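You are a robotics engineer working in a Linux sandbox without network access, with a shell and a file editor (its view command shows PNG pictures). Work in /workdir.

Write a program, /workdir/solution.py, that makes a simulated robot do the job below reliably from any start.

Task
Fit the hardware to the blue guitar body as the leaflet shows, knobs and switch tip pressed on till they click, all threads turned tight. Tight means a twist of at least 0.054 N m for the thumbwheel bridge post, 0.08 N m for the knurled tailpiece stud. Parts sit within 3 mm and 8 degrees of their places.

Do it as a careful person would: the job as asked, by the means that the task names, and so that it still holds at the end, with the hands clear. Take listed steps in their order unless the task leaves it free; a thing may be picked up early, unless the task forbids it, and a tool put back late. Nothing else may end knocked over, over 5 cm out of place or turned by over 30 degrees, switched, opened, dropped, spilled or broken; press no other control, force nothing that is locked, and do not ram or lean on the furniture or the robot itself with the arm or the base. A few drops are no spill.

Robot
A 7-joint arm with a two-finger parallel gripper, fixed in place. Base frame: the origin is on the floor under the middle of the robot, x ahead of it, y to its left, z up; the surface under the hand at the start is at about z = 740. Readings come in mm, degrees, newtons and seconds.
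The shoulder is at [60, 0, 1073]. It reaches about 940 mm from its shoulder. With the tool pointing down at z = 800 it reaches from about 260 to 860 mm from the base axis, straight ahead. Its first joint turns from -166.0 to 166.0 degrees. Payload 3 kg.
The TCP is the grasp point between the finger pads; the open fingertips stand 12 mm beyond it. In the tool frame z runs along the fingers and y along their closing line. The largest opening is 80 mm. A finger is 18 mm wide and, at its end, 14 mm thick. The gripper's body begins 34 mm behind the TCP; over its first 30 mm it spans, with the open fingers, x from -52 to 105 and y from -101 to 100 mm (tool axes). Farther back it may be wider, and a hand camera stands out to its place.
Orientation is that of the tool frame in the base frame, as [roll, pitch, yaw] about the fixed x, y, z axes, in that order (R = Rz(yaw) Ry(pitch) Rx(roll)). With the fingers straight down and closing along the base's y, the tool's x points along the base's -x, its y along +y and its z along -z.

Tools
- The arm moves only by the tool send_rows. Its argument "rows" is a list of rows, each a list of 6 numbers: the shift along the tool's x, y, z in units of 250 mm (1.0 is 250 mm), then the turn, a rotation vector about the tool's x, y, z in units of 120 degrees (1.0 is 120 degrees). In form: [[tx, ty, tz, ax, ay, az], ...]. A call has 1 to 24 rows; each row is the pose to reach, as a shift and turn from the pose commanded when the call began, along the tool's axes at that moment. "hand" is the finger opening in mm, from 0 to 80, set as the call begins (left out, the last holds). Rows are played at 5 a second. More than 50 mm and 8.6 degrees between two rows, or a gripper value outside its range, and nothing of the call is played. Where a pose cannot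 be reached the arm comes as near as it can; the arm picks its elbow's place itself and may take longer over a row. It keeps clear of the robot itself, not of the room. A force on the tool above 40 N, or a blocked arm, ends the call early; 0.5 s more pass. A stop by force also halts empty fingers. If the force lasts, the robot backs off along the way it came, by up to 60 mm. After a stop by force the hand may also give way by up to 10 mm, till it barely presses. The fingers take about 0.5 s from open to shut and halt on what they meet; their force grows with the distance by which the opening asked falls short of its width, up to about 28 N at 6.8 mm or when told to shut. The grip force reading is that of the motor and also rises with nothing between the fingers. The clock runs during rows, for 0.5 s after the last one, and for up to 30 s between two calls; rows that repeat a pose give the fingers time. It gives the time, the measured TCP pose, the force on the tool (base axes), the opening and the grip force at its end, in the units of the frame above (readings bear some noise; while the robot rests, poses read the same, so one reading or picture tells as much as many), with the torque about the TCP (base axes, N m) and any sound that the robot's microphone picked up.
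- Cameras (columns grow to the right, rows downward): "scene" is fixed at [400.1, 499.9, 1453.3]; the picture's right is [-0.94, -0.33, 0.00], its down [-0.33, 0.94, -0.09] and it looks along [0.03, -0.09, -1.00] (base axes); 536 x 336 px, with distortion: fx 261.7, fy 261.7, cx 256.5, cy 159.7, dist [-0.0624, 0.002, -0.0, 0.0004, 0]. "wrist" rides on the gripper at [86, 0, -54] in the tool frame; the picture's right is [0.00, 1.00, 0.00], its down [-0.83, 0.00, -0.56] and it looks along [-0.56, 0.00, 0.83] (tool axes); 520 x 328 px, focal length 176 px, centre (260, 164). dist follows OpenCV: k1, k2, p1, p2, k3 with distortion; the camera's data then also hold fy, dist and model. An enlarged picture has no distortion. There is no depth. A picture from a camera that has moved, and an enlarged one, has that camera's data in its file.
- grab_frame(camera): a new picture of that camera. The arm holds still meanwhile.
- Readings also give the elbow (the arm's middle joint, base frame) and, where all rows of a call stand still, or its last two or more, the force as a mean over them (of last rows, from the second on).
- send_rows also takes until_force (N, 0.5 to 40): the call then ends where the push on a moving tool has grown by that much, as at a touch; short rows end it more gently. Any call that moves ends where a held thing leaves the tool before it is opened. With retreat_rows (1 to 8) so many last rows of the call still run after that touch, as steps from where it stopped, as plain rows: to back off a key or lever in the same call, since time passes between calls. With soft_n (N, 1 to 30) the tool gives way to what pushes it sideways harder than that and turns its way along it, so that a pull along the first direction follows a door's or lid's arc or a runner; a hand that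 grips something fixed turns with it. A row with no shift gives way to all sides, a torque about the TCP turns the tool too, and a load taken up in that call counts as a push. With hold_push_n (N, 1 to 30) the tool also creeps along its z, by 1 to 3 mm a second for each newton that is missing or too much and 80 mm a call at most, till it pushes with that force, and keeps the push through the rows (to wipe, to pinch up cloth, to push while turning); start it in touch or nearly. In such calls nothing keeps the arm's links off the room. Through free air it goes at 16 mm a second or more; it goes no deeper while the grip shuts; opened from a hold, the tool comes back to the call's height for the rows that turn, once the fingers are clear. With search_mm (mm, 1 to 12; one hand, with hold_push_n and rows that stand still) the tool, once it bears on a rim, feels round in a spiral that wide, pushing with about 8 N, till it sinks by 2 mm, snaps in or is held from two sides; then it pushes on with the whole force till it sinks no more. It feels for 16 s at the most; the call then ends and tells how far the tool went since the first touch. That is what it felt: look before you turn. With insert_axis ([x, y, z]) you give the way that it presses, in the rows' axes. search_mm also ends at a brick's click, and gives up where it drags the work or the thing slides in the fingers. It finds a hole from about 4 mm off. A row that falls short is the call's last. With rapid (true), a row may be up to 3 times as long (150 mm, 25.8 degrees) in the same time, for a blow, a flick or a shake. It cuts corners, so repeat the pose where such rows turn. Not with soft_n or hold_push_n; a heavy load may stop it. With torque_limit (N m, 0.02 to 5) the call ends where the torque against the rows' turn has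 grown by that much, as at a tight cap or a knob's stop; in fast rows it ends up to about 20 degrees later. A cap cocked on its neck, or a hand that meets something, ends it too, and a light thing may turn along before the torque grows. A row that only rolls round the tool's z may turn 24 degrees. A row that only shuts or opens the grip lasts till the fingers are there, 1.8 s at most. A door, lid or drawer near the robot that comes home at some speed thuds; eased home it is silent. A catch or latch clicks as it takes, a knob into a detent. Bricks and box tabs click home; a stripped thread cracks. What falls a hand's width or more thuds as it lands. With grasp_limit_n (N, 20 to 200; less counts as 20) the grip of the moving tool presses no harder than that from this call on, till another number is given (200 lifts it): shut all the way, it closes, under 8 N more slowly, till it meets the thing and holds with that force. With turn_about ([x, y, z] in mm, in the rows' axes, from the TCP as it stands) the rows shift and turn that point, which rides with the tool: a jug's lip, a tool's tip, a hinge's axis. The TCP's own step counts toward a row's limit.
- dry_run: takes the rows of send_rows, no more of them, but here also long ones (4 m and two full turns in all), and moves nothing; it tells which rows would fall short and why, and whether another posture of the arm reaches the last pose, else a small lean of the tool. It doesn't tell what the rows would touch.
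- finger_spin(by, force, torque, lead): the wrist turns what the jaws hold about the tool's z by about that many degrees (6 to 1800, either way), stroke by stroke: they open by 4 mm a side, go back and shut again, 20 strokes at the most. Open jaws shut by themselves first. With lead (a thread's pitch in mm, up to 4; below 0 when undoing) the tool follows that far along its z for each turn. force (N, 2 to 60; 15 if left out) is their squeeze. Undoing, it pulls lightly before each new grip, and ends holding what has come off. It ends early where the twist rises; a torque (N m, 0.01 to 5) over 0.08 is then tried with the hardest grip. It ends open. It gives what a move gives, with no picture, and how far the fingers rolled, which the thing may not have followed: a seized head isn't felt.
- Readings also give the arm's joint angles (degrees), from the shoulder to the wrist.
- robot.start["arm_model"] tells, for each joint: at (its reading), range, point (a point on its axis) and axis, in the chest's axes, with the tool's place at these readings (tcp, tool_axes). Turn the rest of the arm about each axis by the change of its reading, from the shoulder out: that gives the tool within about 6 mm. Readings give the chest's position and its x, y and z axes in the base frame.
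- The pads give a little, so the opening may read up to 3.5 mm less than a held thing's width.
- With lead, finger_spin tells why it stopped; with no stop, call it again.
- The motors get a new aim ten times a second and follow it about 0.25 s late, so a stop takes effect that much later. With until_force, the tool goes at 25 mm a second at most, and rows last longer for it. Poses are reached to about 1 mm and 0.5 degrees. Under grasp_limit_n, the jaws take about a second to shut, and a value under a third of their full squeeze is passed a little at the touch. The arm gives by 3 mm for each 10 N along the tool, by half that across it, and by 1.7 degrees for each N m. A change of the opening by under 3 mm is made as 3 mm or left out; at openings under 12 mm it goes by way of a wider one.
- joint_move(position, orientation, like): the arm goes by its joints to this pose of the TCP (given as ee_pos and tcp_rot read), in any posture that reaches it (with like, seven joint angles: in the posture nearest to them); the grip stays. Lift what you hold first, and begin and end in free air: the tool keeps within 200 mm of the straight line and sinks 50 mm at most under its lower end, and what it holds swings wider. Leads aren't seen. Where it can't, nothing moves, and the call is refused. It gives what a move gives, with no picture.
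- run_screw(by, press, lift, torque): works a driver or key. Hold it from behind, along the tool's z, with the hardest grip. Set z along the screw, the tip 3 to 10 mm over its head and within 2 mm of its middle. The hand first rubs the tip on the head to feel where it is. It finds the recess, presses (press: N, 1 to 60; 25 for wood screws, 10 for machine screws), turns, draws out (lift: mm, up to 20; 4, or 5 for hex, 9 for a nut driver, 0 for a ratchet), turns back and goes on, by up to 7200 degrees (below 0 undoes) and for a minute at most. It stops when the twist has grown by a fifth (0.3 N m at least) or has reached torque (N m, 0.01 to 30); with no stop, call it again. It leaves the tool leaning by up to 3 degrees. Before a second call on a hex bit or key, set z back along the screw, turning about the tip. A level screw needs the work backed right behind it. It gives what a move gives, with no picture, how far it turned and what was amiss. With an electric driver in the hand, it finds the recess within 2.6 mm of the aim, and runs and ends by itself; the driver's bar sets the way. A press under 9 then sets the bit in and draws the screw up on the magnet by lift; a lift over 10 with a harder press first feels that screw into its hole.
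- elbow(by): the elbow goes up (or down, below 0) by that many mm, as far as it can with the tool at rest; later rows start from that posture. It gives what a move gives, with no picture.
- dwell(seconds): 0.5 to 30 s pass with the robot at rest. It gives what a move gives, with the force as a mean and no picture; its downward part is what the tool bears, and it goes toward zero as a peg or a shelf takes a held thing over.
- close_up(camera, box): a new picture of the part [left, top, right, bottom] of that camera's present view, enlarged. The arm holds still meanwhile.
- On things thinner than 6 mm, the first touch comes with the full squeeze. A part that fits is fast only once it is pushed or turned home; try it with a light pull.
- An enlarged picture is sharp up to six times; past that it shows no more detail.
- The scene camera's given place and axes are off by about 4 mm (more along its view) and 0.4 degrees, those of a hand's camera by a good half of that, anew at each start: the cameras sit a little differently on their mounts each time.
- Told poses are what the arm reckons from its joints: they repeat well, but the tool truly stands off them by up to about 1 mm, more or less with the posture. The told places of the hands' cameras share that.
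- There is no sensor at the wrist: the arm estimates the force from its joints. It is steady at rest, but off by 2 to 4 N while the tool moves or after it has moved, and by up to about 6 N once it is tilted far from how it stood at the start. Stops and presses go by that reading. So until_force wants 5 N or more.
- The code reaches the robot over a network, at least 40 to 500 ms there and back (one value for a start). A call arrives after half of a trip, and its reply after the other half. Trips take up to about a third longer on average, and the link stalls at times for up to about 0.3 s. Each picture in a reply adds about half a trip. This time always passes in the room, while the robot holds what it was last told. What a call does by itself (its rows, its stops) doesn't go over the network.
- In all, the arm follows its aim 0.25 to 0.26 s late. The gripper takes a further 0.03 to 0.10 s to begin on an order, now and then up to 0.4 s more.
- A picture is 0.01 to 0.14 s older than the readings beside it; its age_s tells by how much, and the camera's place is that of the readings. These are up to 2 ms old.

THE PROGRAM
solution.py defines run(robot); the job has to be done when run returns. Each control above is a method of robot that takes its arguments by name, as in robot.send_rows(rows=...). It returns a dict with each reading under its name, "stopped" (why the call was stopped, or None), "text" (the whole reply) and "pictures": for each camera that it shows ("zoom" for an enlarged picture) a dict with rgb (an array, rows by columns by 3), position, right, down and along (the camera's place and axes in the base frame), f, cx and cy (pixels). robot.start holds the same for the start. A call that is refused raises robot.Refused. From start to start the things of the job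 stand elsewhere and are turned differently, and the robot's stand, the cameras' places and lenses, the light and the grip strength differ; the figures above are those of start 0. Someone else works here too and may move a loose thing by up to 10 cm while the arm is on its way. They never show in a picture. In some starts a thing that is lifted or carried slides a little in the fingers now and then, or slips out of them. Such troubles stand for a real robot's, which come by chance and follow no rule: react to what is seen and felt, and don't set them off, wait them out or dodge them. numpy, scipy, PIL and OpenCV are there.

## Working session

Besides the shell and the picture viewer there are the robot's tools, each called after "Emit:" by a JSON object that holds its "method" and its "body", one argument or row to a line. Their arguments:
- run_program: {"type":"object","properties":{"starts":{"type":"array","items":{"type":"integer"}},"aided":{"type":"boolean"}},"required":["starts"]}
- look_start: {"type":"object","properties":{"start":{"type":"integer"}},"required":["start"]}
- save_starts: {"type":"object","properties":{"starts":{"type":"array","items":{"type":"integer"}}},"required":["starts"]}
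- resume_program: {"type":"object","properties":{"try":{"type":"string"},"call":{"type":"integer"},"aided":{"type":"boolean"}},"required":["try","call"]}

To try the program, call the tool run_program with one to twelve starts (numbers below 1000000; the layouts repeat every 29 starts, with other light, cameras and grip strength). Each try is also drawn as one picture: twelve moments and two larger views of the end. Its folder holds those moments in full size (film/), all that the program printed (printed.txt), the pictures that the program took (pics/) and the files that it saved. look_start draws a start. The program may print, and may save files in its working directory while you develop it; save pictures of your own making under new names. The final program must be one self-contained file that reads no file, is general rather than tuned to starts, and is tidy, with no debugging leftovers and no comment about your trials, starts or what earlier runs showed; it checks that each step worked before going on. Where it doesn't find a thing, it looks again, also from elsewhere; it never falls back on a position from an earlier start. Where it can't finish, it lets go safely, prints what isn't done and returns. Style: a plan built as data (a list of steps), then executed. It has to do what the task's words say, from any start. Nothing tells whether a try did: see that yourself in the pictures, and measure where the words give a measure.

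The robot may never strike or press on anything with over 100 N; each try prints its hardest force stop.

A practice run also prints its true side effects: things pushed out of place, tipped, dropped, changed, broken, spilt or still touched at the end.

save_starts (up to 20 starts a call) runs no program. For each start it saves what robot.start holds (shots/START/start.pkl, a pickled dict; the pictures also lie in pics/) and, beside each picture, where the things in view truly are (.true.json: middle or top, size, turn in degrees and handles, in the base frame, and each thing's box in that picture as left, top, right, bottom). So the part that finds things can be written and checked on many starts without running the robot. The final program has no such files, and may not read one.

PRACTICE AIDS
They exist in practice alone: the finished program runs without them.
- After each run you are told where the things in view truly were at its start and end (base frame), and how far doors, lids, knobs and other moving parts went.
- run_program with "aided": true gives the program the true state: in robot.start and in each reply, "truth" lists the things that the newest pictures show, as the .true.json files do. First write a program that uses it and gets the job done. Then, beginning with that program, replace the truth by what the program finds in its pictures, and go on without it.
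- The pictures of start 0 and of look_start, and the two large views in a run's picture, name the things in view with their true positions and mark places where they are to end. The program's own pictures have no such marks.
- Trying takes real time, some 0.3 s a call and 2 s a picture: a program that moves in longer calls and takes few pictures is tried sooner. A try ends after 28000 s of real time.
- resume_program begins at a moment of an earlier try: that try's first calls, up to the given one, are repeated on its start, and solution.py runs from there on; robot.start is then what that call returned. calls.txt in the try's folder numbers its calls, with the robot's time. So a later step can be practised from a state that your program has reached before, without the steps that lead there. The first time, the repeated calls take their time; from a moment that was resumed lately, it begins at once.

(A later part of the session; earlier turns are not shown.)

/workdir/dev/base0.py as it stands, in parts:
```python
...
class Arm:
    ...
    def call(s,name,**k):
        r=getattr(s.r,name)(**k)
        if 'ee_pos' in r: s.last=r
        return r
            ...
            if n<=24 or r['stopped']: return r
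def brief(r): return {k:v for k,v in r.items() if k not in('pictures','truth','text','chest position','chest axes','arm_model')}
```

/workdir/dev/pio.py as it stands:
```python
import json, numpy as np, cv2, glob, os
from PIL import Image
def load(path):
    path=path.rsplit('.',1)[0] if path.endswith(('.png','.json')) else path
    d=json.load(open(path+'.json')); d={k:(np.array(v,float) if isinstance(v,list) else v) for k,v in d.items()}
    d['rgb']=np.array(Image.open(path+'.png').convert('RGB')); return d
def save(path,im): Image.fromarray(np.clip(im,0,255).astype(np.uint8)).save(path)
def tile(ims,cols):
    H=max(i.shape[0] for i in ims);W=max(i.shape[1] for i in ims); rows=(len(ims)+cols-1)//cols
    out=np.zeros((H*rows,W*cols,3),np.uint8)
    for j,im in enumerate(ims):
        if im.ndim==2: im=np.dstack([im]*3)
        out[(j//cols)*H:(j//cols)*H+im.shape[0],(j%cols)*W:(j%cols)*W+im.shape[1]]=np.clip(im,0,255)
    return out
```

View /tmp/a.png

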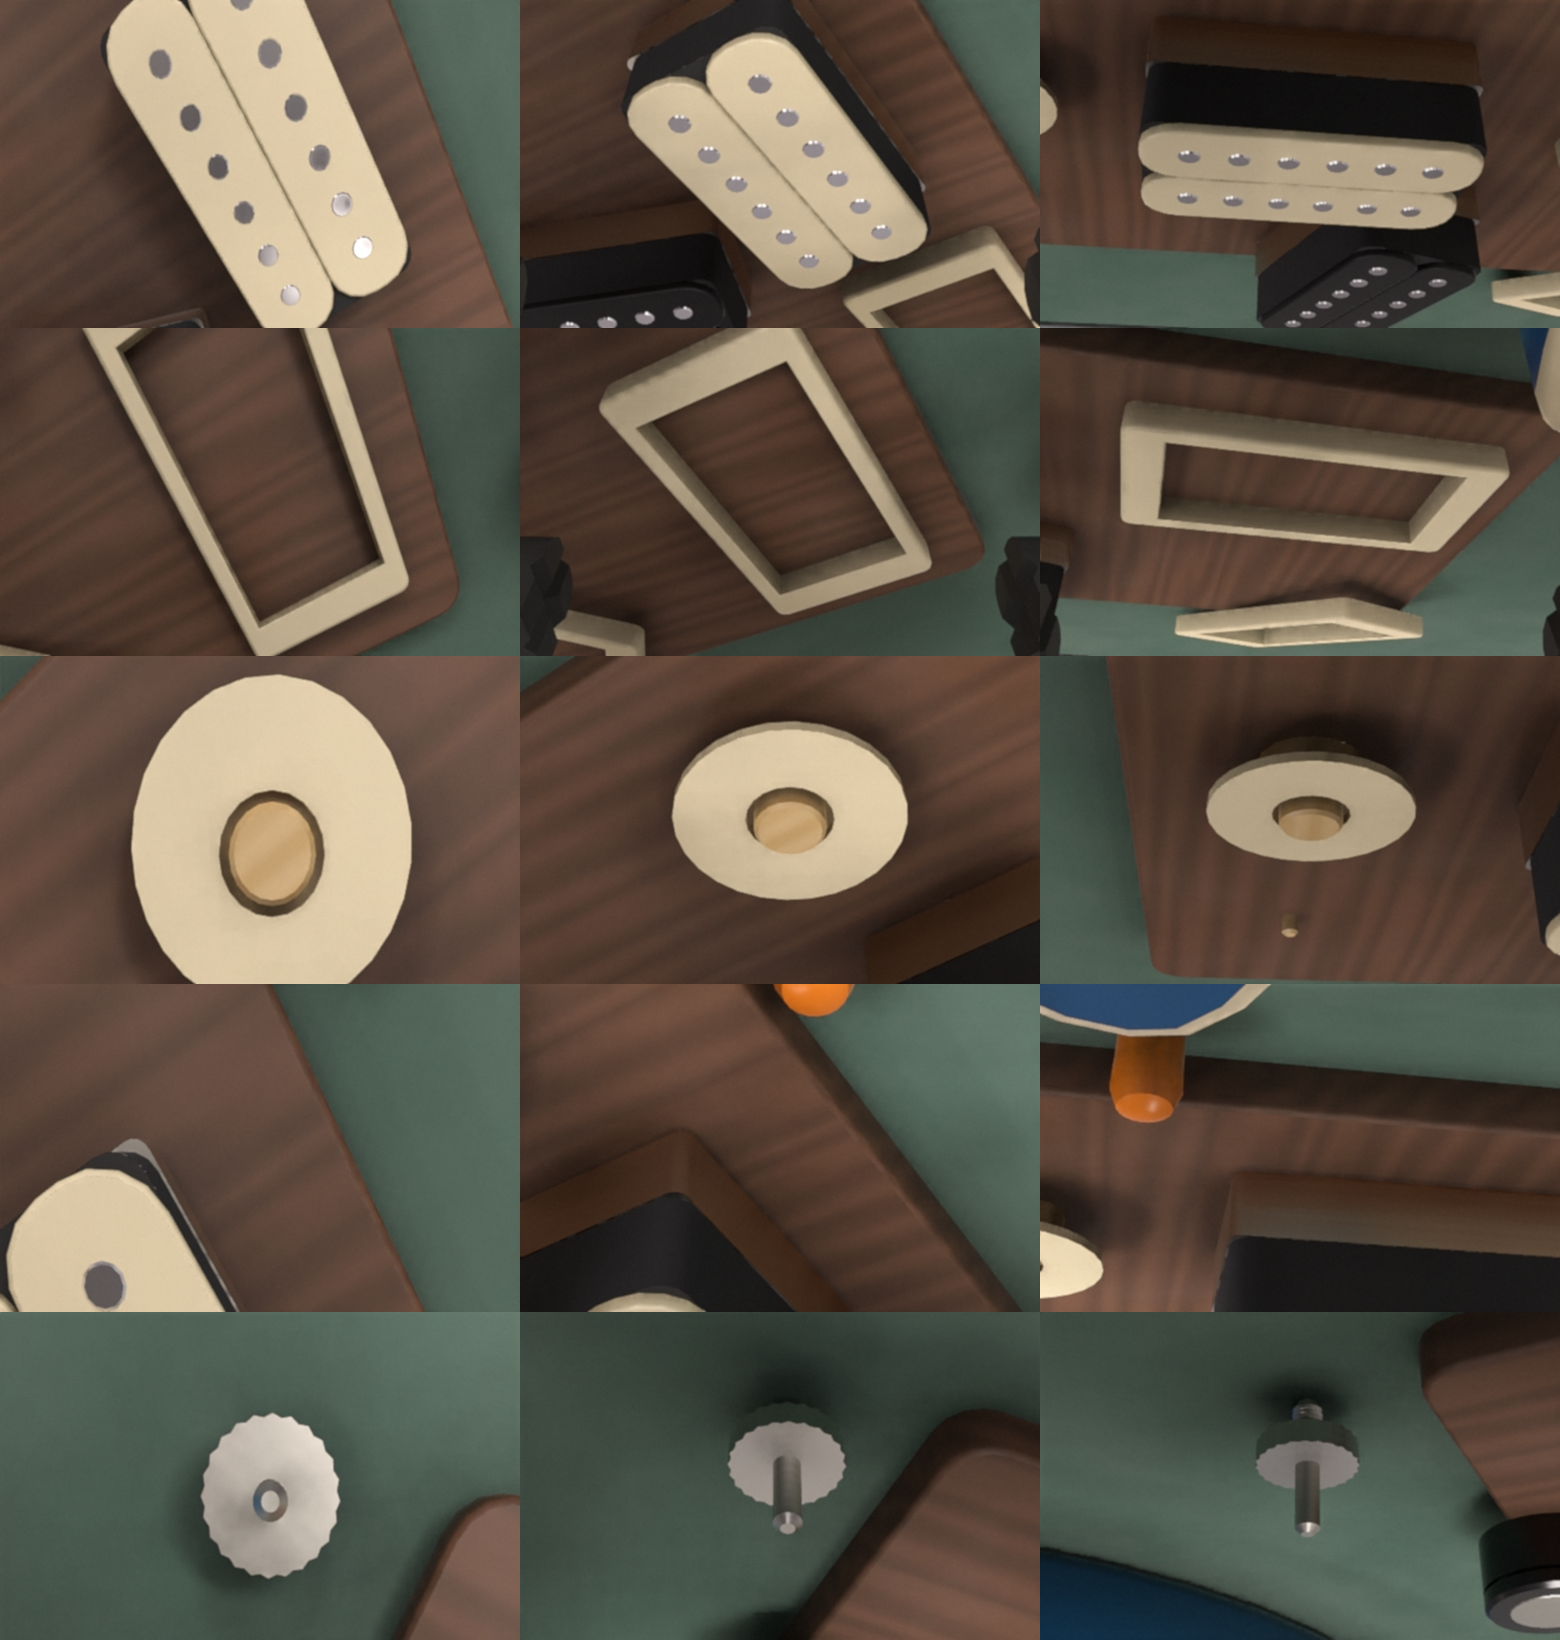

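View /tmp/b.png

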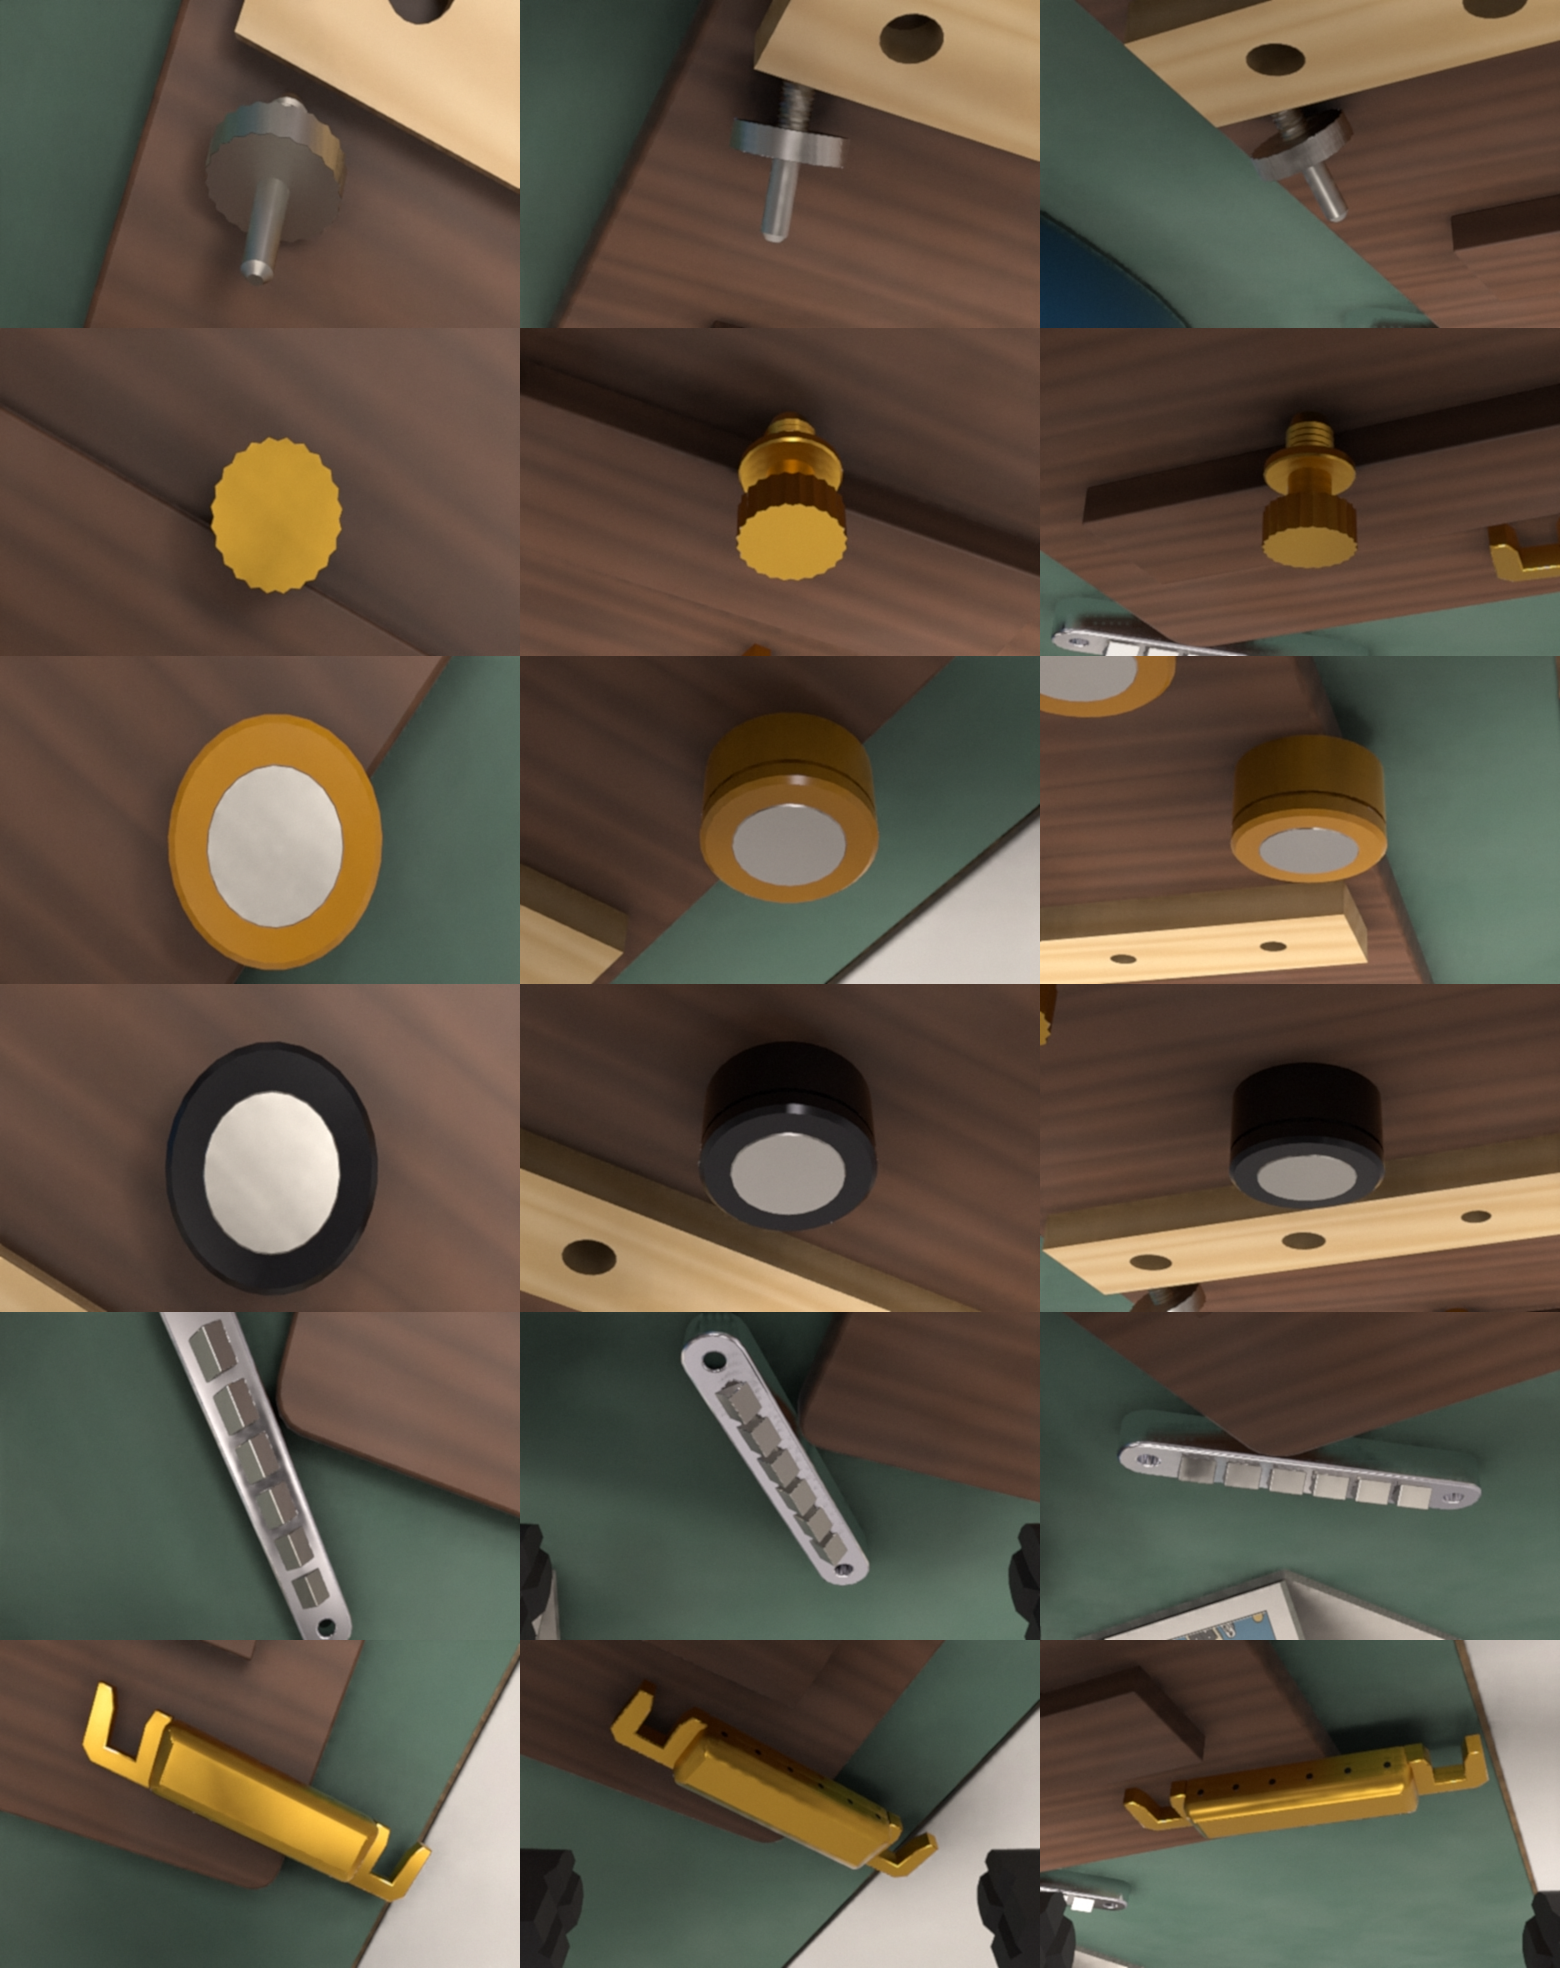

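View /tmp/c.png

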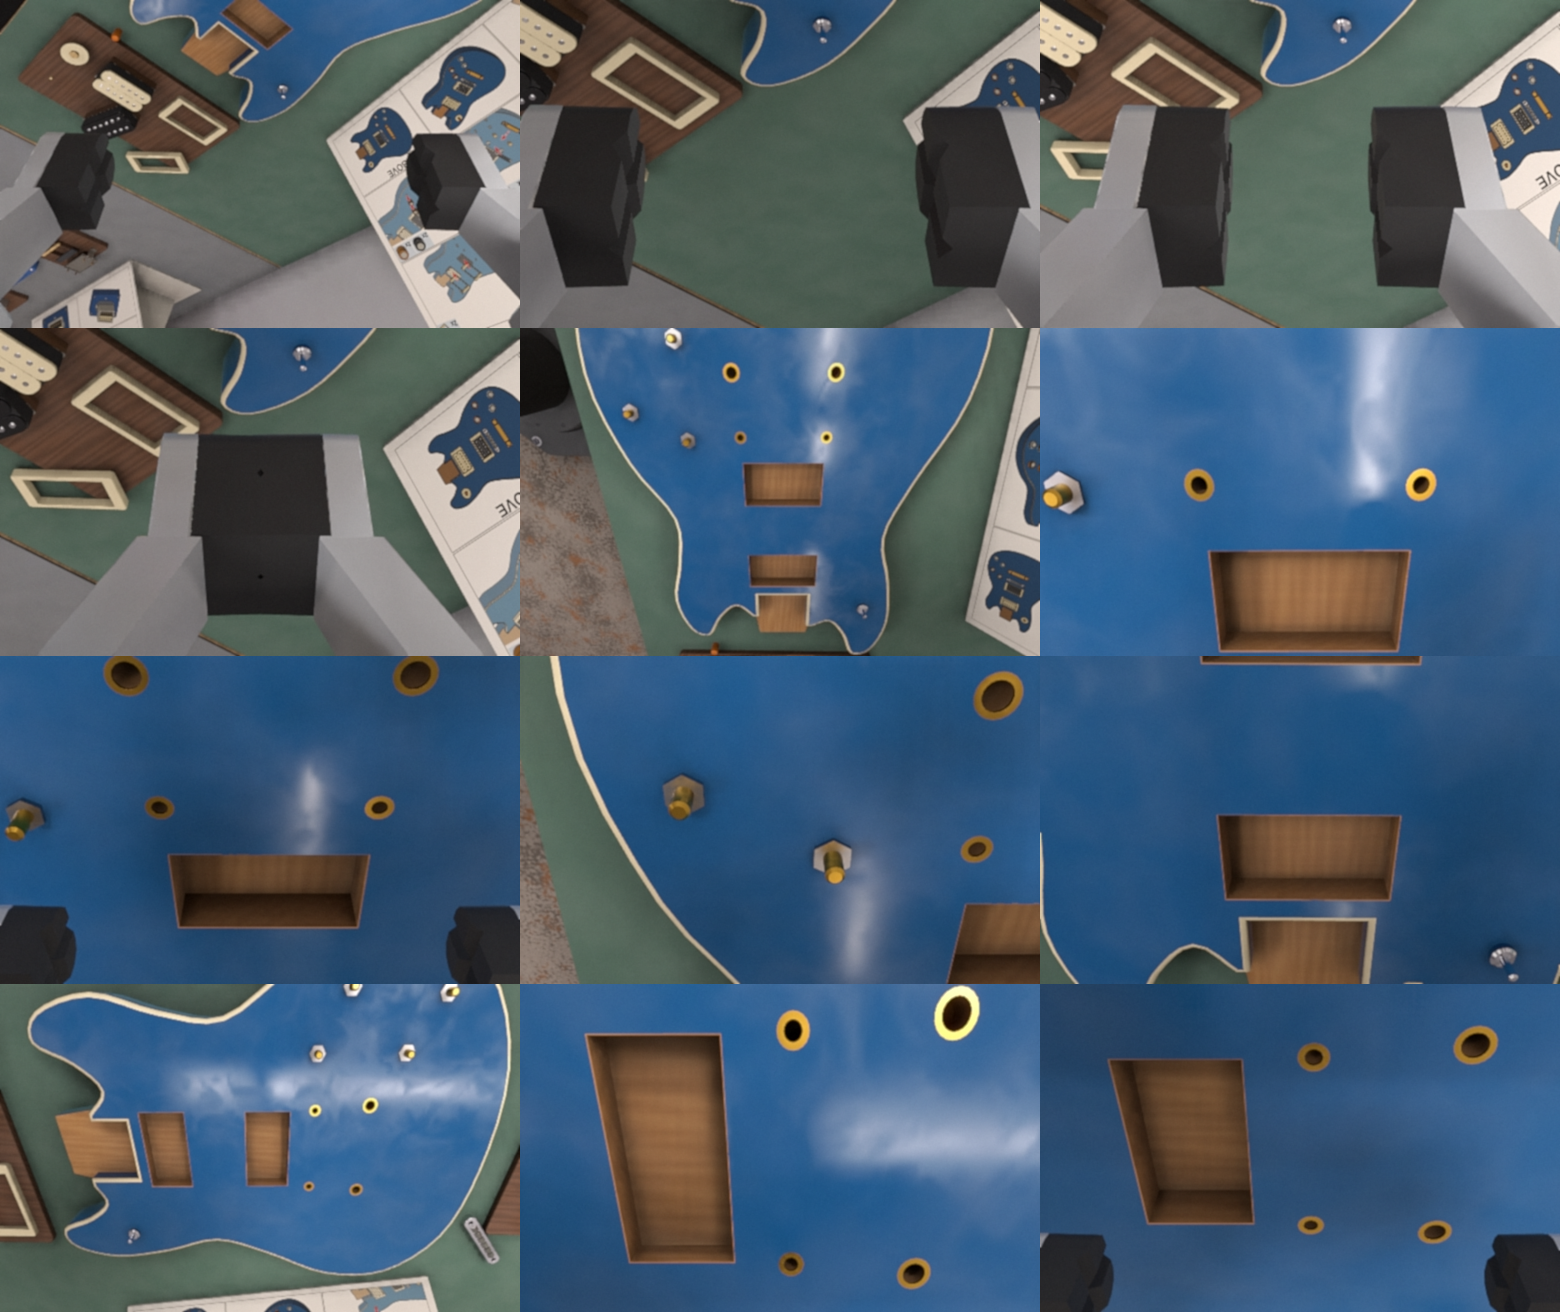

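```bash
cd /workdir
mkdir -p src; cat > src/10_geometry.py <<'EOF'
import itertools

import cv2
import numpy as np
from scipy import ndimage
from scipy.spatial import ConvexHull
from scipy.spatial.transform import Rotation

# ---------------------------------------------------------------------------
# Geometry: poses are 4 x 4 matrices, lengths are mm, angles are degrees.
# ---------------------------------------------------------------------------

X, Y, Z = np.eye(3)


def pose(at=(0, 0, 0), axes=np.eye(3)):
    matrix = np.eye(4)
    matrix[:3, :3], matrix[:3, 3] = axes, at
    return matrix


def shift(x=0.0, y=0.0, z=0.0):
    return pose((x, y, z))


def turn(axis, degrees=1.0):
    return pose(axes=Rotation.from_rotvec(np.asarray(axis, float) * degrees, degrees=True).as_matrix())


def inverse(matrix):
    return pose(-matrix[:3, :3].T @ matrix[:3, 3], matrix[:3, :3].T)


def apply(matrix, points):
    return np.asarray(points, float) @ matrix[:3, :3].T + matrix[:3, 3]


def rotation_vector(matrix):
    return Rotation.from_matrix(matrix[:3, :3]).as_rotvec(degrees=True)


def unit(vectors):
    return vectors / np.maximum(np.linalg.norm(vectors, axis=-1, keepdims=True), 1e-9)


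def angle_between(a, b):
    return float(np.degrees(np.arccos(np.clip(unit(a) @ unit(b), -1, 1))))


def heading(vector):
    return float(np.degrees(np.arctan2(vector[1], vector[0])))


def tilt_of(matrix):
    return angle_between(matrix[:3, 2], Z)


def swing(start, end):
    """The shortest turn that takes one direction to another."""
    axis = np.cross(start, end)
    if np.linalg.norm(axis) < 1e-6:
        axis = np.cross(start, X if abs(start[0]) < 0.9 else Y)
    return turn(unit(axis), angle_between(start, end))


def circle(radius, x=0.0, y=0.0, sides=None, phase=0.0):
    sides = sides or (16 if radius < 4.2 else 32)
    angles = np.radians(phase) + np.arange(sides) * 2 * np.pi / sides
    return np.c_[x + radius * np.cos(angles), y + radius * np.sin(angles)]


def rectangle(width, length, corner=0.0, x=0.0, y=0.0):
    steps = np.linspace(0, 90, 9 if corner > 4 else 5) if corner else [45]
    return np.array([(x + sx * (width / 2 - corner) + corner * np.cos(np.radians(90 * k + a)),
                      y + sy * (length / 2 - corner) + corner * np.sin(np.radians(90 * k + a)))
                     for k, (sx, sy) in enumerate([(1, 1), (-1, 1), (-1, -1), (1, -1)]) for a in steps])


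def level(outline, z):
    return np.c_[outline, np.full(len(outline), float(z))]


def slab(outline, bottom, top):
    return np.vstack([level(outline, bottom), level(outline, top)])


def lathe(*profile, x=0.0, y=0.0):
    """A convex body of revolution from (radius, height) pairs."""
    sides = len(circle(max(radius for radius, _ in profile)))
    return np.vstack([level(circle(radius, x, y, sides), z) for radius, z in profile])


class Solid:
    """A convex piece of one material."""

    def __init__(self, points, material=None):
        self.points, self.material = np.asarray(points, float), material
        self.hull = ConvexHull(self.points)
        self.planes = np.unique(np.round(self.hull.equations, 6), axis=0)
        self.centre = (self.points.min(0) + self.points.max(0)) / 2
        self.radius = np.linalg.norm(self.points - self.centre, axis=1).max()

    def depth_of(self, points):
        """How far each point lies inside (negative: outside)."""
        return -(points @ self.planes[:, :3].T + self.planes[:, 3]).max(1)

    def hides(self, points, eye, slack=0.15):
        """Which points the piece covers when seen from the eye."""
        rays = eye - points
        near = np.linalg.norm(np.cross(unit(rays), self.centre - points), axis=1) < self.radius
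        height = points[near] @ self.planes[:, :3].T + self.planes[:, 3] + slack
        rate = rays[near] @ self.planes[:, :3].T
        crossing = -height / np.where(np.abs(rate) < 1e-9, 1e-9, rate)
        enter = np.where(rate <= -1e-9, crossing, 0).max(1, initial=0)
        leave = np.where(rate > -1e-9, crossing, 1).min(1, initial=1)
        near[near] = enter < leave
        return near


class Shape:
    """Convex solids and flat markings, sampled along their edges and over their faces."""

    def __init__(self, solids, markings=(), spacing=1.37):
        self.solids = [Solid(*solid) for solid in solids]
        self.markings = markings
        segments = [segment for solid in self.solids for segment in self._edges(solid)]
        for outline, normal, _ in markings:
            segments += [(a, b, normal, normal, True) for a, b in zip(outline, np.roll(outline, 1, 0))]
        samples = []
        for a, b, first, second, sharp in segments:
            length = np.linalg.norm(b - a)
            count = int(np.ceil(length / spacing))
            samples += [(*(a + (b - a) * (k + 0.5) / count), *((b - a) / length), *first, *second,
                         sharp, length / count) for k in range(count)]
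        samples = np.array(samples)
        at, first, second = samples[:, :3], samples[:, 6:9], samples[:, 9:12]
        outward, across = 0.1 * unit(first + second), 0.1 * unit(first - second)
        buried = self.contains(at + outward + 2 * across) & self.contains(at + outward - 2 * across)
        seam = ~self.contains(at + outward) & (self.contains(at + across) | self.contains(at - across))
        samples = samples[~buried & ~seam]
        self.at, self.tangent = samples[:, :3], samples[:, 3:6]
        self.first, self.second = samples[:, 6:9], samples[:, 9:12]
        self.sharp, self.length = samples[:, 12] > 0, samples[:, 13]
        self.corners = np.vstack([solid.points for solid in self.solids] + [m[0] for m in markings])
        self.centre = (self.corners.min(0) + self.corners.max(0)) / 2
        self.radius = np.linalg.norm(self.corners - self.centre, axis=1).max()

    @staticmethod
    def _edges(solid):
        hull, edges = solid.hull, {}
        for face, (corners, neighbours) in enumerate(zip(hull.simplices, hull.neighbors)):
            for k, other in enumerate(neighbours):
                first, second = hull.equations[face, :3], hull.equations[other, :3]
                if face < other and first @ second < 0.9999:
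                    a, b = sorted(np.delete(corners, k))
                    if np.linalg.norm(solid.points[a] - solid.points[b]) > 1e-3:
                        edges[a, b] = (solid.points[a], solid.points[b], first, second, first @ second < 0.85)
        return [edges[key] for key in sorted(edges)]

    def contains(self, points):
        inside = np.zeros(len(points), bool)
        for solid in self.solids:
            inside |= solid.depth_of(points) > 0.005
        return inside

    def hides(self, points, eye):
        hidden = np.zeros(len(points), bool)
        for solid in self.solids:
            hidden |= solid.hides(points, eye)
        return hidden

    def visible_edges(self, eye):
        """Indices of the edge samples that show from an eye point in the shape's frame."""
        rays = eye - self.at
        first, second = (rays * self.first).sum(1) > 0, (rays * self.second).sum(1) > 0
        chosen = np.flatnonzero((first != second) | (self.sharp & first))
        return chosen[~self.hides(self.at[chosen], eye)]
EOF
cat > src/30_vision.py <<'EOF'


# ---------------------------------------------------------------------------
# Pictures, and fitting shapes to their edges.
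# ---------------------------------------------------------------------------

class View:
    """A picture with its camera, and the things that may stand in the line of sight."""

    def __init__(self, picture, correction=np.eye(4), screens=()):
        self.rgb = picture["rgb"]
        self.smooth = cv2.GaussianBlur(self.rgb.astype(np.float32), (0, 0), 0.8)
        axes = Rotation.from_matrix(np.c_[picture["right"], picture["down"], picture["along"]]).as_matrix()
        self.told = pose(picture["position"], axes)
        self.camera = self.told @ correction
        self.focal = picture["f"]
        self.middle = np.array([picture["cx"], picture["cy"]]) - 0.5
        self.size = np.array(self.rgb.shape[1::-1])
        self.screens = list(screens)

    @property
    def eye(self):
        return self.camera[:3, 3]

    def project(self, points):
        local = (points - self.eye) @ self.camera[:3, :3]
        depth = np.maximum(local[..., 2], 1.0)
        return self.middle + self.focal * local[..., :2] / depth[..., None], depth

    def rays(self, pixels):
        flat = (np.asarray(pixels, float) - self.middle) / self.focal
        return np.concatenate([flat, np.ones_like(flat[..., :1])], -1) @ self.camera[:3, :3].T

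    def on_level(self, pixels, z):
        rays = self.rays(pixels)
        return self.eye + rays * ((z - self.eye[2]) / np.minimum(rays[..., 2:], -1e-3))

    def inside(self, pixels, margin=2):
        return ((pixels > margin) & (pixels < self.size - 1 - margin)).all(-1)

    def unscreened(self, points, screens=()):
        clear = np.ones(len(points), bool)
        for shape, place in [*self.screens, *screens]:
            back = inverse(place)
            clear &= ~shape.hides(apply(back, points), apply(back, self.eye))
        return clear

    def outline(self, shape, place, screens=()):
        """The shape's visible edge samples: indices, pixels, normals and pixels per mm."""
        chosen = shape.visible_edges(apply(inverse(place), self.eye))
        points = apply(place, shape.at[chosen])
        pixels, depth = self.project(points)
        along = self.project(points + 0.1 * shape.tangent[chosen] @ place[:3, :3].T)[0] - pixels
        scale = self.focal / depth
        keep = self.inside(pixels) & (np.linalg.norm(along, axis=1) > 0.02 * scale)
        keep[keep] = self.unscreened(points[keep], screens)
        return chosen[keep], pixels[keep], unit(along[keep]) @ [[0, 1], [-1, 0]], scale[keep]

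    def contrast(self, pixels, normals, reach):
        """How strongly the colour steps across each sample, at every pixel within reach."""
        steps = np.arange(-reach - 1, reach + 2)[:, None]
        line = pixels[:, None] + steps * normals[:, None]
        side = (normals @ [[0, 1], [-1, 0]])[:, None]
        left, centre, right = (
            cv2.remap(self.smooth, (line + k * side).astype(np.float32), None, cv2.INTER_LINEAR,
                      borderMode=cv2.BORDER_REPLICATE) for k in (-1.5, 0, 1.5))
        colour = (left + centre + right) / 3
        across = np.linalg.norm(colour[:, 2:] - colour[:, :-2], axis=2) / 2
        lengthwise = np.linalg.norm(right - left, axis=2)[:, 1:-1] / 3
        return np.maximum(across - lengthwise, 0) / (colour.mean((1, 2))[:, None] + 40)

    def match(self, shape, place, reach, screens=()):
        """Pairs the shape's edge samples with picture edges up to reach mm away."""
        chosen, pixels, normals, scale = self.outline(shape, place, screens)
        if not len(chosen):
            return chosen, pixels, normals, scale, np.zeros(0)
        span = int(np.clip(np.ceil(reach * np.median(scale)), 2, 40)) + 1
        contrast = self.contrast(pixels, normals, span)
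        before, middle, after = contrast[:, :-2], contrast[:, 1:-1], contrast[:, 2:]
        offsets = np.arange(1 - span, span)
        strength = middle ** 2 / (middle ** 2 + EDGE_CONTRAST ** 2) * ((middle >= before) & (middle >= after))
        best = (strength * np.sqrt(middle) * np.exp(-1.5 * (offsets / span) ** 2)).argmax(1)
        pick = np.arange(len(best)), best
        bend = np.maximum(2 * middle[pick] - before[pick] - after[pick], 1e-9)
        found = offsets[best] + np.clip((after[pick] - before[pick]) / (2 * bend), -0.5, 0.5)
        return chosen, pixels + found[:, None] * normals, normals, scale, strength[pick] * shape.length[chosen]

    def misfit(self, points, found, normals, scale):
        """Distances (mm) from projected points to their matched edges, and gradients by the points."""
        pixels, depth = self.project(points)
        slope = np.c_[normals, -(normals * (pixels - self.middle)).sum(1) / self.focal]
        gradient = slope @ self.camera[:3, :3].T * (self.focal / depth / scale)[:, None]
        return ((pixels - found) * normals).sum(1) / scale, gradient


EDGE_CONTRAST = 0.04


def nudge(place, step, pivot):
    """Shifts a pose by step[:3] and turns it by the rotation vector step[3:] about a pivot."""
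    return pose(pivot + step[:3]) @ turn(step[3:]) @ pose(-pivot) @ place


def fit(shape, place, views, reaches=(2.0, 1.5, 1.0, 0.7, 0.5, 0.4), give=(30, 30, 30, 30, 30, 30), screens=()):
    """Moves a shape onto its edges in the views; give is how freely it shifts and turns (base axes)."""
    start, stiffness = place, np.diag(0.2 / np.square(give))
    for reach in reaches:
        matches = [(view, view.match(shape, place, reach, screens)) for view in views]
        for _ in range(3):
            pivot = apply(place, shape.centre)
            moved = np.r_[pivot - apply(start, shape.centre), rotation_vector(place @ inverse(start))]
            normal, pull = stiffness.copy(), stiffness @ moved
            for view, (chosen, found, normals, scale, weight) in matches:
                points = apply(place, shape.at[chosen])
                error, gradient = view.misfit(points, found, normals, scale)
                rows = np.c_[gradient, np.radians(np.cross(points - pivot, gradient))]
                weight = weight / (1 + (error / np.maximum(0.5 * reach, 0.7 / scale)) ** 2) ** 2
                normal += rows.T @ (rows * weight[:, None])
                pull += rows.T @ (weight * error)
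            place = nudge(place, -np.linalg.solve(normal, pull), pivot)
    return place


def edge_support(shape, place, views, screens=(), slack=0.3):
    """The length of the shape's visible edges that the views bear out, and their whole length."""
    borne = whole = 0.0
    for view in views:
        chosen, found, normals, scale, weight = view.match(shape, place, slack, screens)
        error = view.misfit(apply(place, shape.at[chosen]), found, normals, scale)[0]
        borne += (weight * np.exp(-0.5 * (error / np.maximum(slack, 0.8 / scale)) ** 2)).sum()
        whole += shape.length[chosen].sum()
    return borne, whole
EOF
cat > dev/lib.py <<'EOF'
import sys, glob, pickle, time
sys.path.insert(0,'/workdir/dev')
from pio import *
for _f in sorted(glob.glob('/workdir/src/*.py')):
    exec(compile(open(_f).read(),_f,'exec'))
def draw(view, items, zoom=1, color=(255,0,0)):
    im=cv2.resize(view.rgb,None,fx=zoom,fy=zoom,interpolation=cv2.INTER_CUBIC) if zoom!=1 else view.rgb.copy()
    for shape,place in items:
        c,px,n,s=view.outline(shape,place)
        for p in px:
            q=np.round((p+.5)*zoom-.5).astype(int); cv2.circle(im,tuple(int(v) for v in q),1 if zoom>1 else 0,color,-1)
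    return im
def ortho(view, frame, xr, yr, res):
    xs=np.arange(xr[0],xr[1],1/res); ys=np.arange(yr[1],yr[0],-1/res)
    G=np.dstack([*np.meshgrid(xs,ys),np.zeros((len(ys),len(xs)))])
    px,_=view.project(apply(frame,G))
    return cv2.remap(view.rgb,px.astype(np.float32),None,cv2.INTER_CUBIC), view.inside(px)
EOF
cat > /tmp/t.py <<'EOF'
exec(open('/workdir/dev/lib.py').read())
L=pickle.load(open('runs/005_start0/log.pkl','rb'))
B=pose([457,379,785])@turn(Z,-44)
ims=[]
for i in (9,):
    im,_=ortho(View(L[i][1]),B,(-230,230),(-170,170),2.5)
    for x in range(-200,201,50): cv2.line(im,(int((x+230)*2.5),0),(int((x+230)*2.5),850),(255,255,0),1); cv2.putText(im,str(x),(int((x+230)*2.5),12),0,.4,(255,255,255))
    for y in range(-150,151,50): cv2.line(im,(0,int((170-y)*2.5)),(1150,int((170-y)*2.5)),(255,255,0),1); cv2.putText(im,str(y),(0,int((170-y)*2.5)),0,.4,(255,255,255))
    ims.append(im)
save('/tmp/a.png',tile(ims,1))
EOF
python3 /tmp/t.py
```

```text
(no output)
```

View /tmp/a.png

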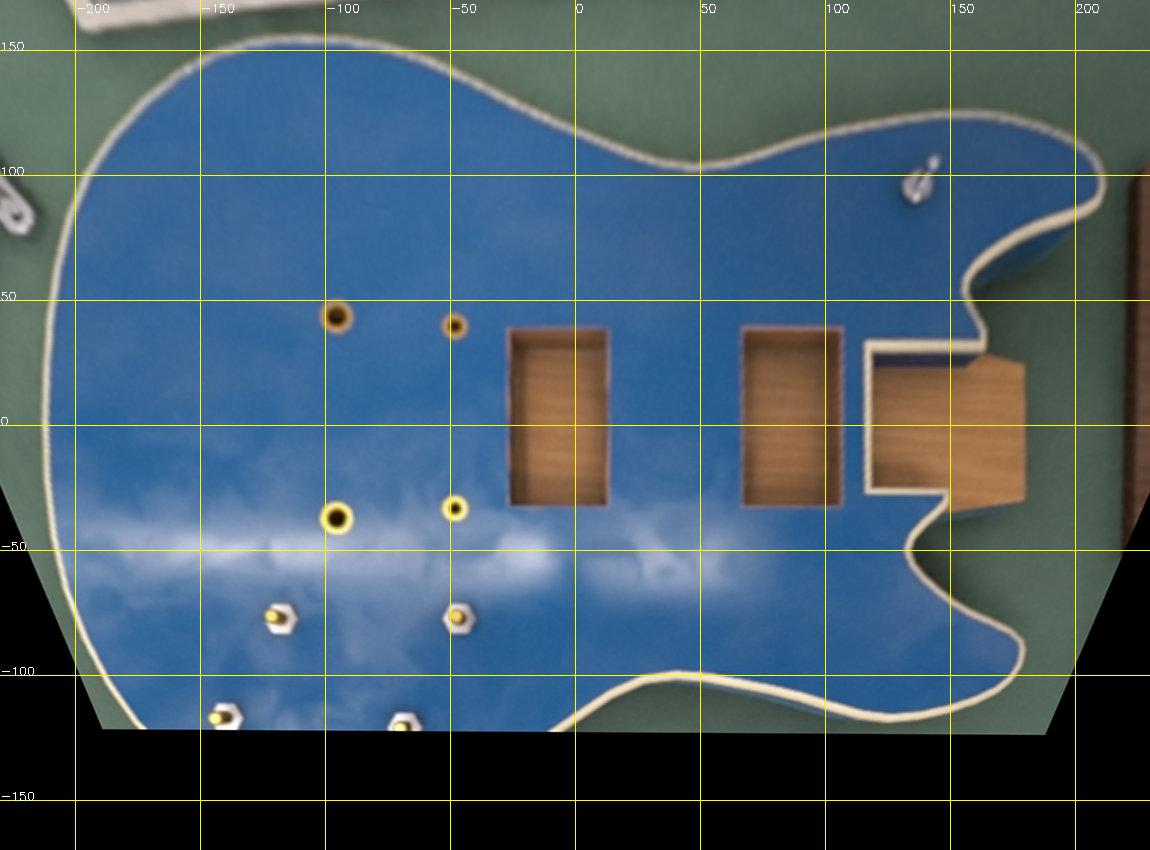

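```bash
cd /workdir; cat > dev/ba.py <<'EOF'
# parametric bundle adjustment (dev only)
def ba(groups, params, free, corr=np.eye(4), free_corr=False, reaches=(3,2,1.2,.8,.6,.4,.4), verbose=True, lock=None):
    """groups: list of [builder(params)->Shape, pose, [View], free_pose_mask(6)]"""
    params=dict(params)
    for reach in reaches:
        for g in groups:
            for v in g[2]: v.camera=v.told@corr
        n=len(free)+6+6*len(groups); H=np.eye(n)*1e-3; b=np.zeros(n); errs=[]
        cache={}
        for gi,g in enumerate(groups):
            if g[0] not in cache:
                S=g[0](params); dS=[]
                for k in free:
                    d=None
                    for eps in (1e-3,-1e-3):
                        S2=g[0]({**params,k:params[k]+eps})
                        if S2.at.shape==S.at.shape and np.abs(S2.at-S.at).max()<0.02: d=(S2.at-S.at)/eps; break
                    if d is None:
                        from scipy.spatial import cKDTree
                        dist,j=cKDTree(S2.at).query(S.at); d=(S2.at[j]-S.at)/eps*(dist<0.01)[:,None]
                    dS.append(d)
                cache[g[0]]=S,dS
            S,dS=cache[g[0]]; P=g[1]; piv=P[:3,3]
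            for v in g[2]:
                c,found,nr,sc,w=v.match(S,P,reach)
                if not len(c): continue
                pts=apply(P,S.at[c]); e,gr=v.misfit(pts,found,nr,sc)
                J=np.zeros((len(c),n))
                for k,d in enumerate(dS): J[:,k]=((d[c]@P[:3,:3].T)*gr).sum(1)
                if free_corr:
                    gl=gr@v.camera[:3,:3]; pl=(pts-v.eye)@v.camera[:3,:3]
                    J[:,len(free):len(free)+6]=-np.c_[gl,np.radians(np.cross(pl,gl))]
                o=len(free)+6+6*gi
                J[:,o:o+6]=np.c_[gr,np.radians(np.cross(pts-piv,gr))]*np.array(g[3])
                ww=w/(1+(e/np.maximum(.5*reach,.7/sc))**2)**2
                H+=J.T@(J*ww[:,None]); b+=J.T@(ww*e); errs.append(np.sqrt((ww*e*e).sum()/ww.sum()))
        H[np.arange(len(free)),np.arange(len(free))]+=1.0
        s=-np.linalg.solve(H,b)
        for k,name in enumerate(free): params[name]+=s[k]
        corr=corr@pose(s[len(free):len(free)+3])@turn(s[len(free)+3:len(free)+6])
        for gi,g in enumerate(groups):
            o=len(free)+6+6*gi; g[1]=nudge(g[1],s[o:o+6],g[1][:3,3].copy())
    for g in groups:
        for v in g[2]: v.camera=v.told@corr
    if verbose:
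        print({k:round(float(params[k]),2) for k in free}); print('rms',np.round(errs,2))
        if free_corr: print('corr',corr[:3,3].round(2),rotation_vector(corr).round(3))
        for g in groups: print(' pose',g[1][:3,3].round(2),'yaw %.2f tilt %.2f'%(heading(g[1][:3,0]),tilt_of(g[1])))
    return params,corr
EOF
cat > /tmp/t.py <<'EOF'
exec(open('/workdir/dev/lib.py').read()); exec(open('/workdir/dev/ba.py').read())
L=pickle.load(open('runs/005_start0/log.pkl','rb'))
V=[View(l[1]) for l in L[4:19]]
def body(p):
    m=[]
    for x in (p['c1'],p['c2']): m.append((level(rectangle(p['cw'],p['cl'],x=x),0),Z,None))
    for s in (1,-1):
        for r in ('pr1','pr2'): m.append((level(circle(p[r],p['px'],s*p['py']),0),Z,None))
        for r in ('sr1','sr2'): m.append((level(circle(p[r],p['sx'],s*p['sy']),0),Z,None))
    so=[]
    for k in range(4):
        x,y=p[f'k{k}x'],p[f'k{k}y']
        so.append((slab(circle(p['nr'],x,y,6,p['nph']),0,p['nh']),None))
        so.append((lathe((p['shr'],p['nh']),(p['shr'],p['shh']-0.8),(p['shr']-0.8,p['shh']),x=x,y=y),None))
    return Shape(so,m)
P=dict(c1=-6.5,c2=88,cw=41,cl=72,pr1=2.6,pr2=5.1,px=-48.5,py=37,sr1=4.1,sr2=6.6,sx=-96.5,sy=41,k0x=-47,k0y=-81,k1x=-119,k1y=-81,k2x=-69.5,k2y=-124,k3x=-141.5,k3y=-121,nr=7,nph=0.01,nh=2.1,shr=3,shh=13.1)
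B=pose([457,379,783])@turn(Z,-44)
G=[[body,B,V,[1]*6]]
P,corr=ba(G,P,[],free_corr=True,reaches=(6,5,4,3,2,1.5,1))
P,corr=ba(G,P,[k for k in P if k not in('px','nph')],corr,free_corr=True)
pickle.dump((P,corr,G[0][1]),open('/tmp/body.pkl','wb'))
S=body(P)
save('/tmp/a.png',tile([draw(V[i],[(S,G[0][1])]) for i in (2,3,8,12)],2))
EOF
python3 /tmp/t.py
```

```text
{}
rms [0.37 0.29 0.24 0.33 0.3  0.39 0.27 0.23 0.26 0.22 0.42 0.23 0.26 0.31
 0.26]
corr [-3.000e-02 -2.376e+01  3.119e+01] [-0.066 -0.037 -0.072]
 pose [459.14 380.92 741.13] yaw -43.70 tilt 0.36
{'c1': -6.34, 'c2': 88.53, 'cw': 39.95, 'cl': 71.88, 'pr1': 2.43, 'pr2': 5.09, 'py': 37.11, 'sr1': 3.77, 'sr2': 6.67, 'sx': -96.53, 'sy': 41.05, 'k0x': -46.52, 'k0y': -82.14, 'k1x': -118.69, 'k1y': -82.12, 'k2x': -68.72, 'k2y': -126.04, 'k3x': -140.79, 'k3y': -122.1, 'nr': 6.8, 'nh': 1.7, 'shr': 2.72, 'shh': 12.14}
rms [0.24 0.16 0.12 0.15 0.09 0.22 0.11 0.11 0.15 0.21 0.32 0.13 0.14 0.14
 0.13]
corr [-0.02 -5.76  3.85] [-0.09  -0.014 -0.143]
 pose [459.02 381.32 773.01] yaw -43.81 tilt 0.48
```

View /tmp/a.png

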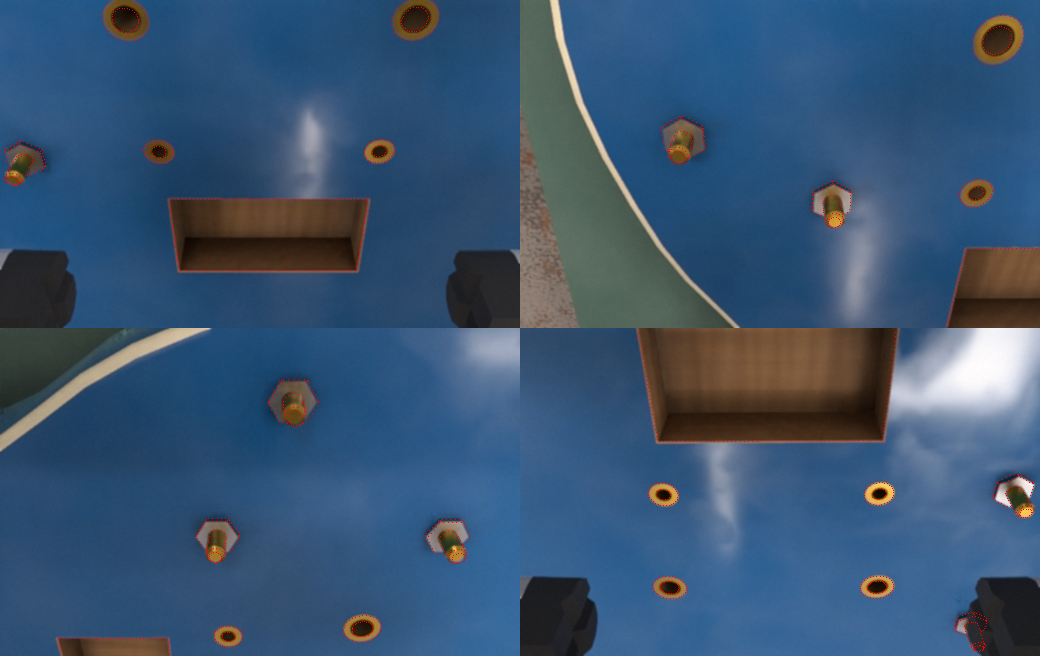

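```bash
cd /workdir; cat > dev/truth.py <<'EOF'
import json
SHORT={'blue guitar body':'BODY','cream humbucker':'hbC','black humbucker':'hbB','pickup ring':'ring','guitar bridge':'bridge','gold tailpiece':'tail','switch washer':'wash','thumbwheel bridge post':'post','knurled tailpiece stud':'stud','gold volume knob':'kG','black tone knob':'kB','switch tip':'tip','hardware leaflet':'leaf','bridge parts board':'bb','pickup parts board':'pb'}
def truth0(s):
    T=[]
    for c in ('scene','wrist'):
        for t in json.load(open(f'/workdir/shots/{s}/pics/000_{c}.true.json'))['things']:
            if not any(u['name']==t['name'] and u['centre']==t['centre'] for u in T): T.append(t)
    return T
EOF
cat > /tmp/t.py <<'EOF'
exec(open('/workdir/dev/lib.py').read()); exec(open('/workdir/dev/truth.py').read())
im=np.full((500,1300,3),255,np.uint8)
for s in range(20):
    T=truth0(s); b=T[0]; w=[t for t in T if t['name']=='switch washer'][0]
    F=inverse(pose([*b['centre'][:2],0])@turn(Z,w['yaw']))
    o=f"{s} dyaw {(b['yaw']-w['yaw']+90)%180-90:.0f} robot {apply(F,[0,0,0])[:2].round()} washer {apply(F,w['centre'])[:2].round()}"
    for t in T:
        p=apply(F,t['centre']); n=SHORT[t['name']]
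        if n in('leaf','bb','pb'): o+=f" {n} {p[:2].round()} {t['yaw']-w['yaw']}"
        cv2.putText(im,n[:2],(int(650+p[0]*1.1),int(280-p[1]*1.1)),0,.35,(200,0,0) if t['tilt'] else (0,0,0))
    print(o)
for x in range(-500,501,100): cv2.line(im,(int(650+x*1.1),0),(int(650+x*1.1),500),(0,200,0))
for y in range(-200,201,100): cv2.line(im,(0,int(280-y*1.1)),(1300,int(280-y*1.1)),(0,200,0))
save('/tmp/a.png',im)
EOF
python3 /tmp/t.py
```

```text
0 dyaw 1 robot [ -55. -591.] washer [ 300. -112.]
1 dyaw 0 robot [  42. -586.] washer [ 297. -106.]
2 dyaw 2 robot [ -23. -587.] washer [ 290. -173.]
3 dyaw -2 robot [ -13. -520.] washer [ 292. -141.]
4 dyaw -3 robot [ -56. -597.] washer [ 308. -119.]
5 dyaw 8 robot [ -59. -575.] washer [297. -95.] bb [-344.   13.] 0.0
6 dyaw -5 robot [-146. -690.] washer [ 310. -160.]
7 dyaw 6 robot [  20. -521.] washer [ 305. -128.]
8 dyaw -2 robot [ -48. -651.] washer [ 307. -120.]
9 dyaw 3 robot [-121. -564.] washer [ 313. -115.]
10 dyaw 0 robot [  -0. -508.] washer [ 305. -128.]
11 dyaw 2 robot [ -59. -503.] washer [ 289. -134.] leaf [ 40. 331.] -6.0 bb [-344.  -14.] 0.0 pb [320. -26.] 0.0
12 dyaw -3 robot [ -11. -465.] washer [ 298. -145.]
13 dyaw 3 robot [  21. -488.] washer [ 322. -114.]
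14 dyaw 4 robot [  36. -490.] washer [ 294. -101.]
15 dyaw 5 robot [  57. -482.] washer [340. -83.] pb [370.  25.] 0.0
16 dyaw 0 robot [  -0. -458.] washer [ 305. -128.] bb [-335.  -20.] 0.0
17 dyaw 4 robot [ -58. -543.] washer [314. -90.]
18 dyaw 0 robot [ -18. -687.] washer [ 287. -157.]
19 dyaw 2 robot [   4. -556.] washer [ 309. -127.]
```

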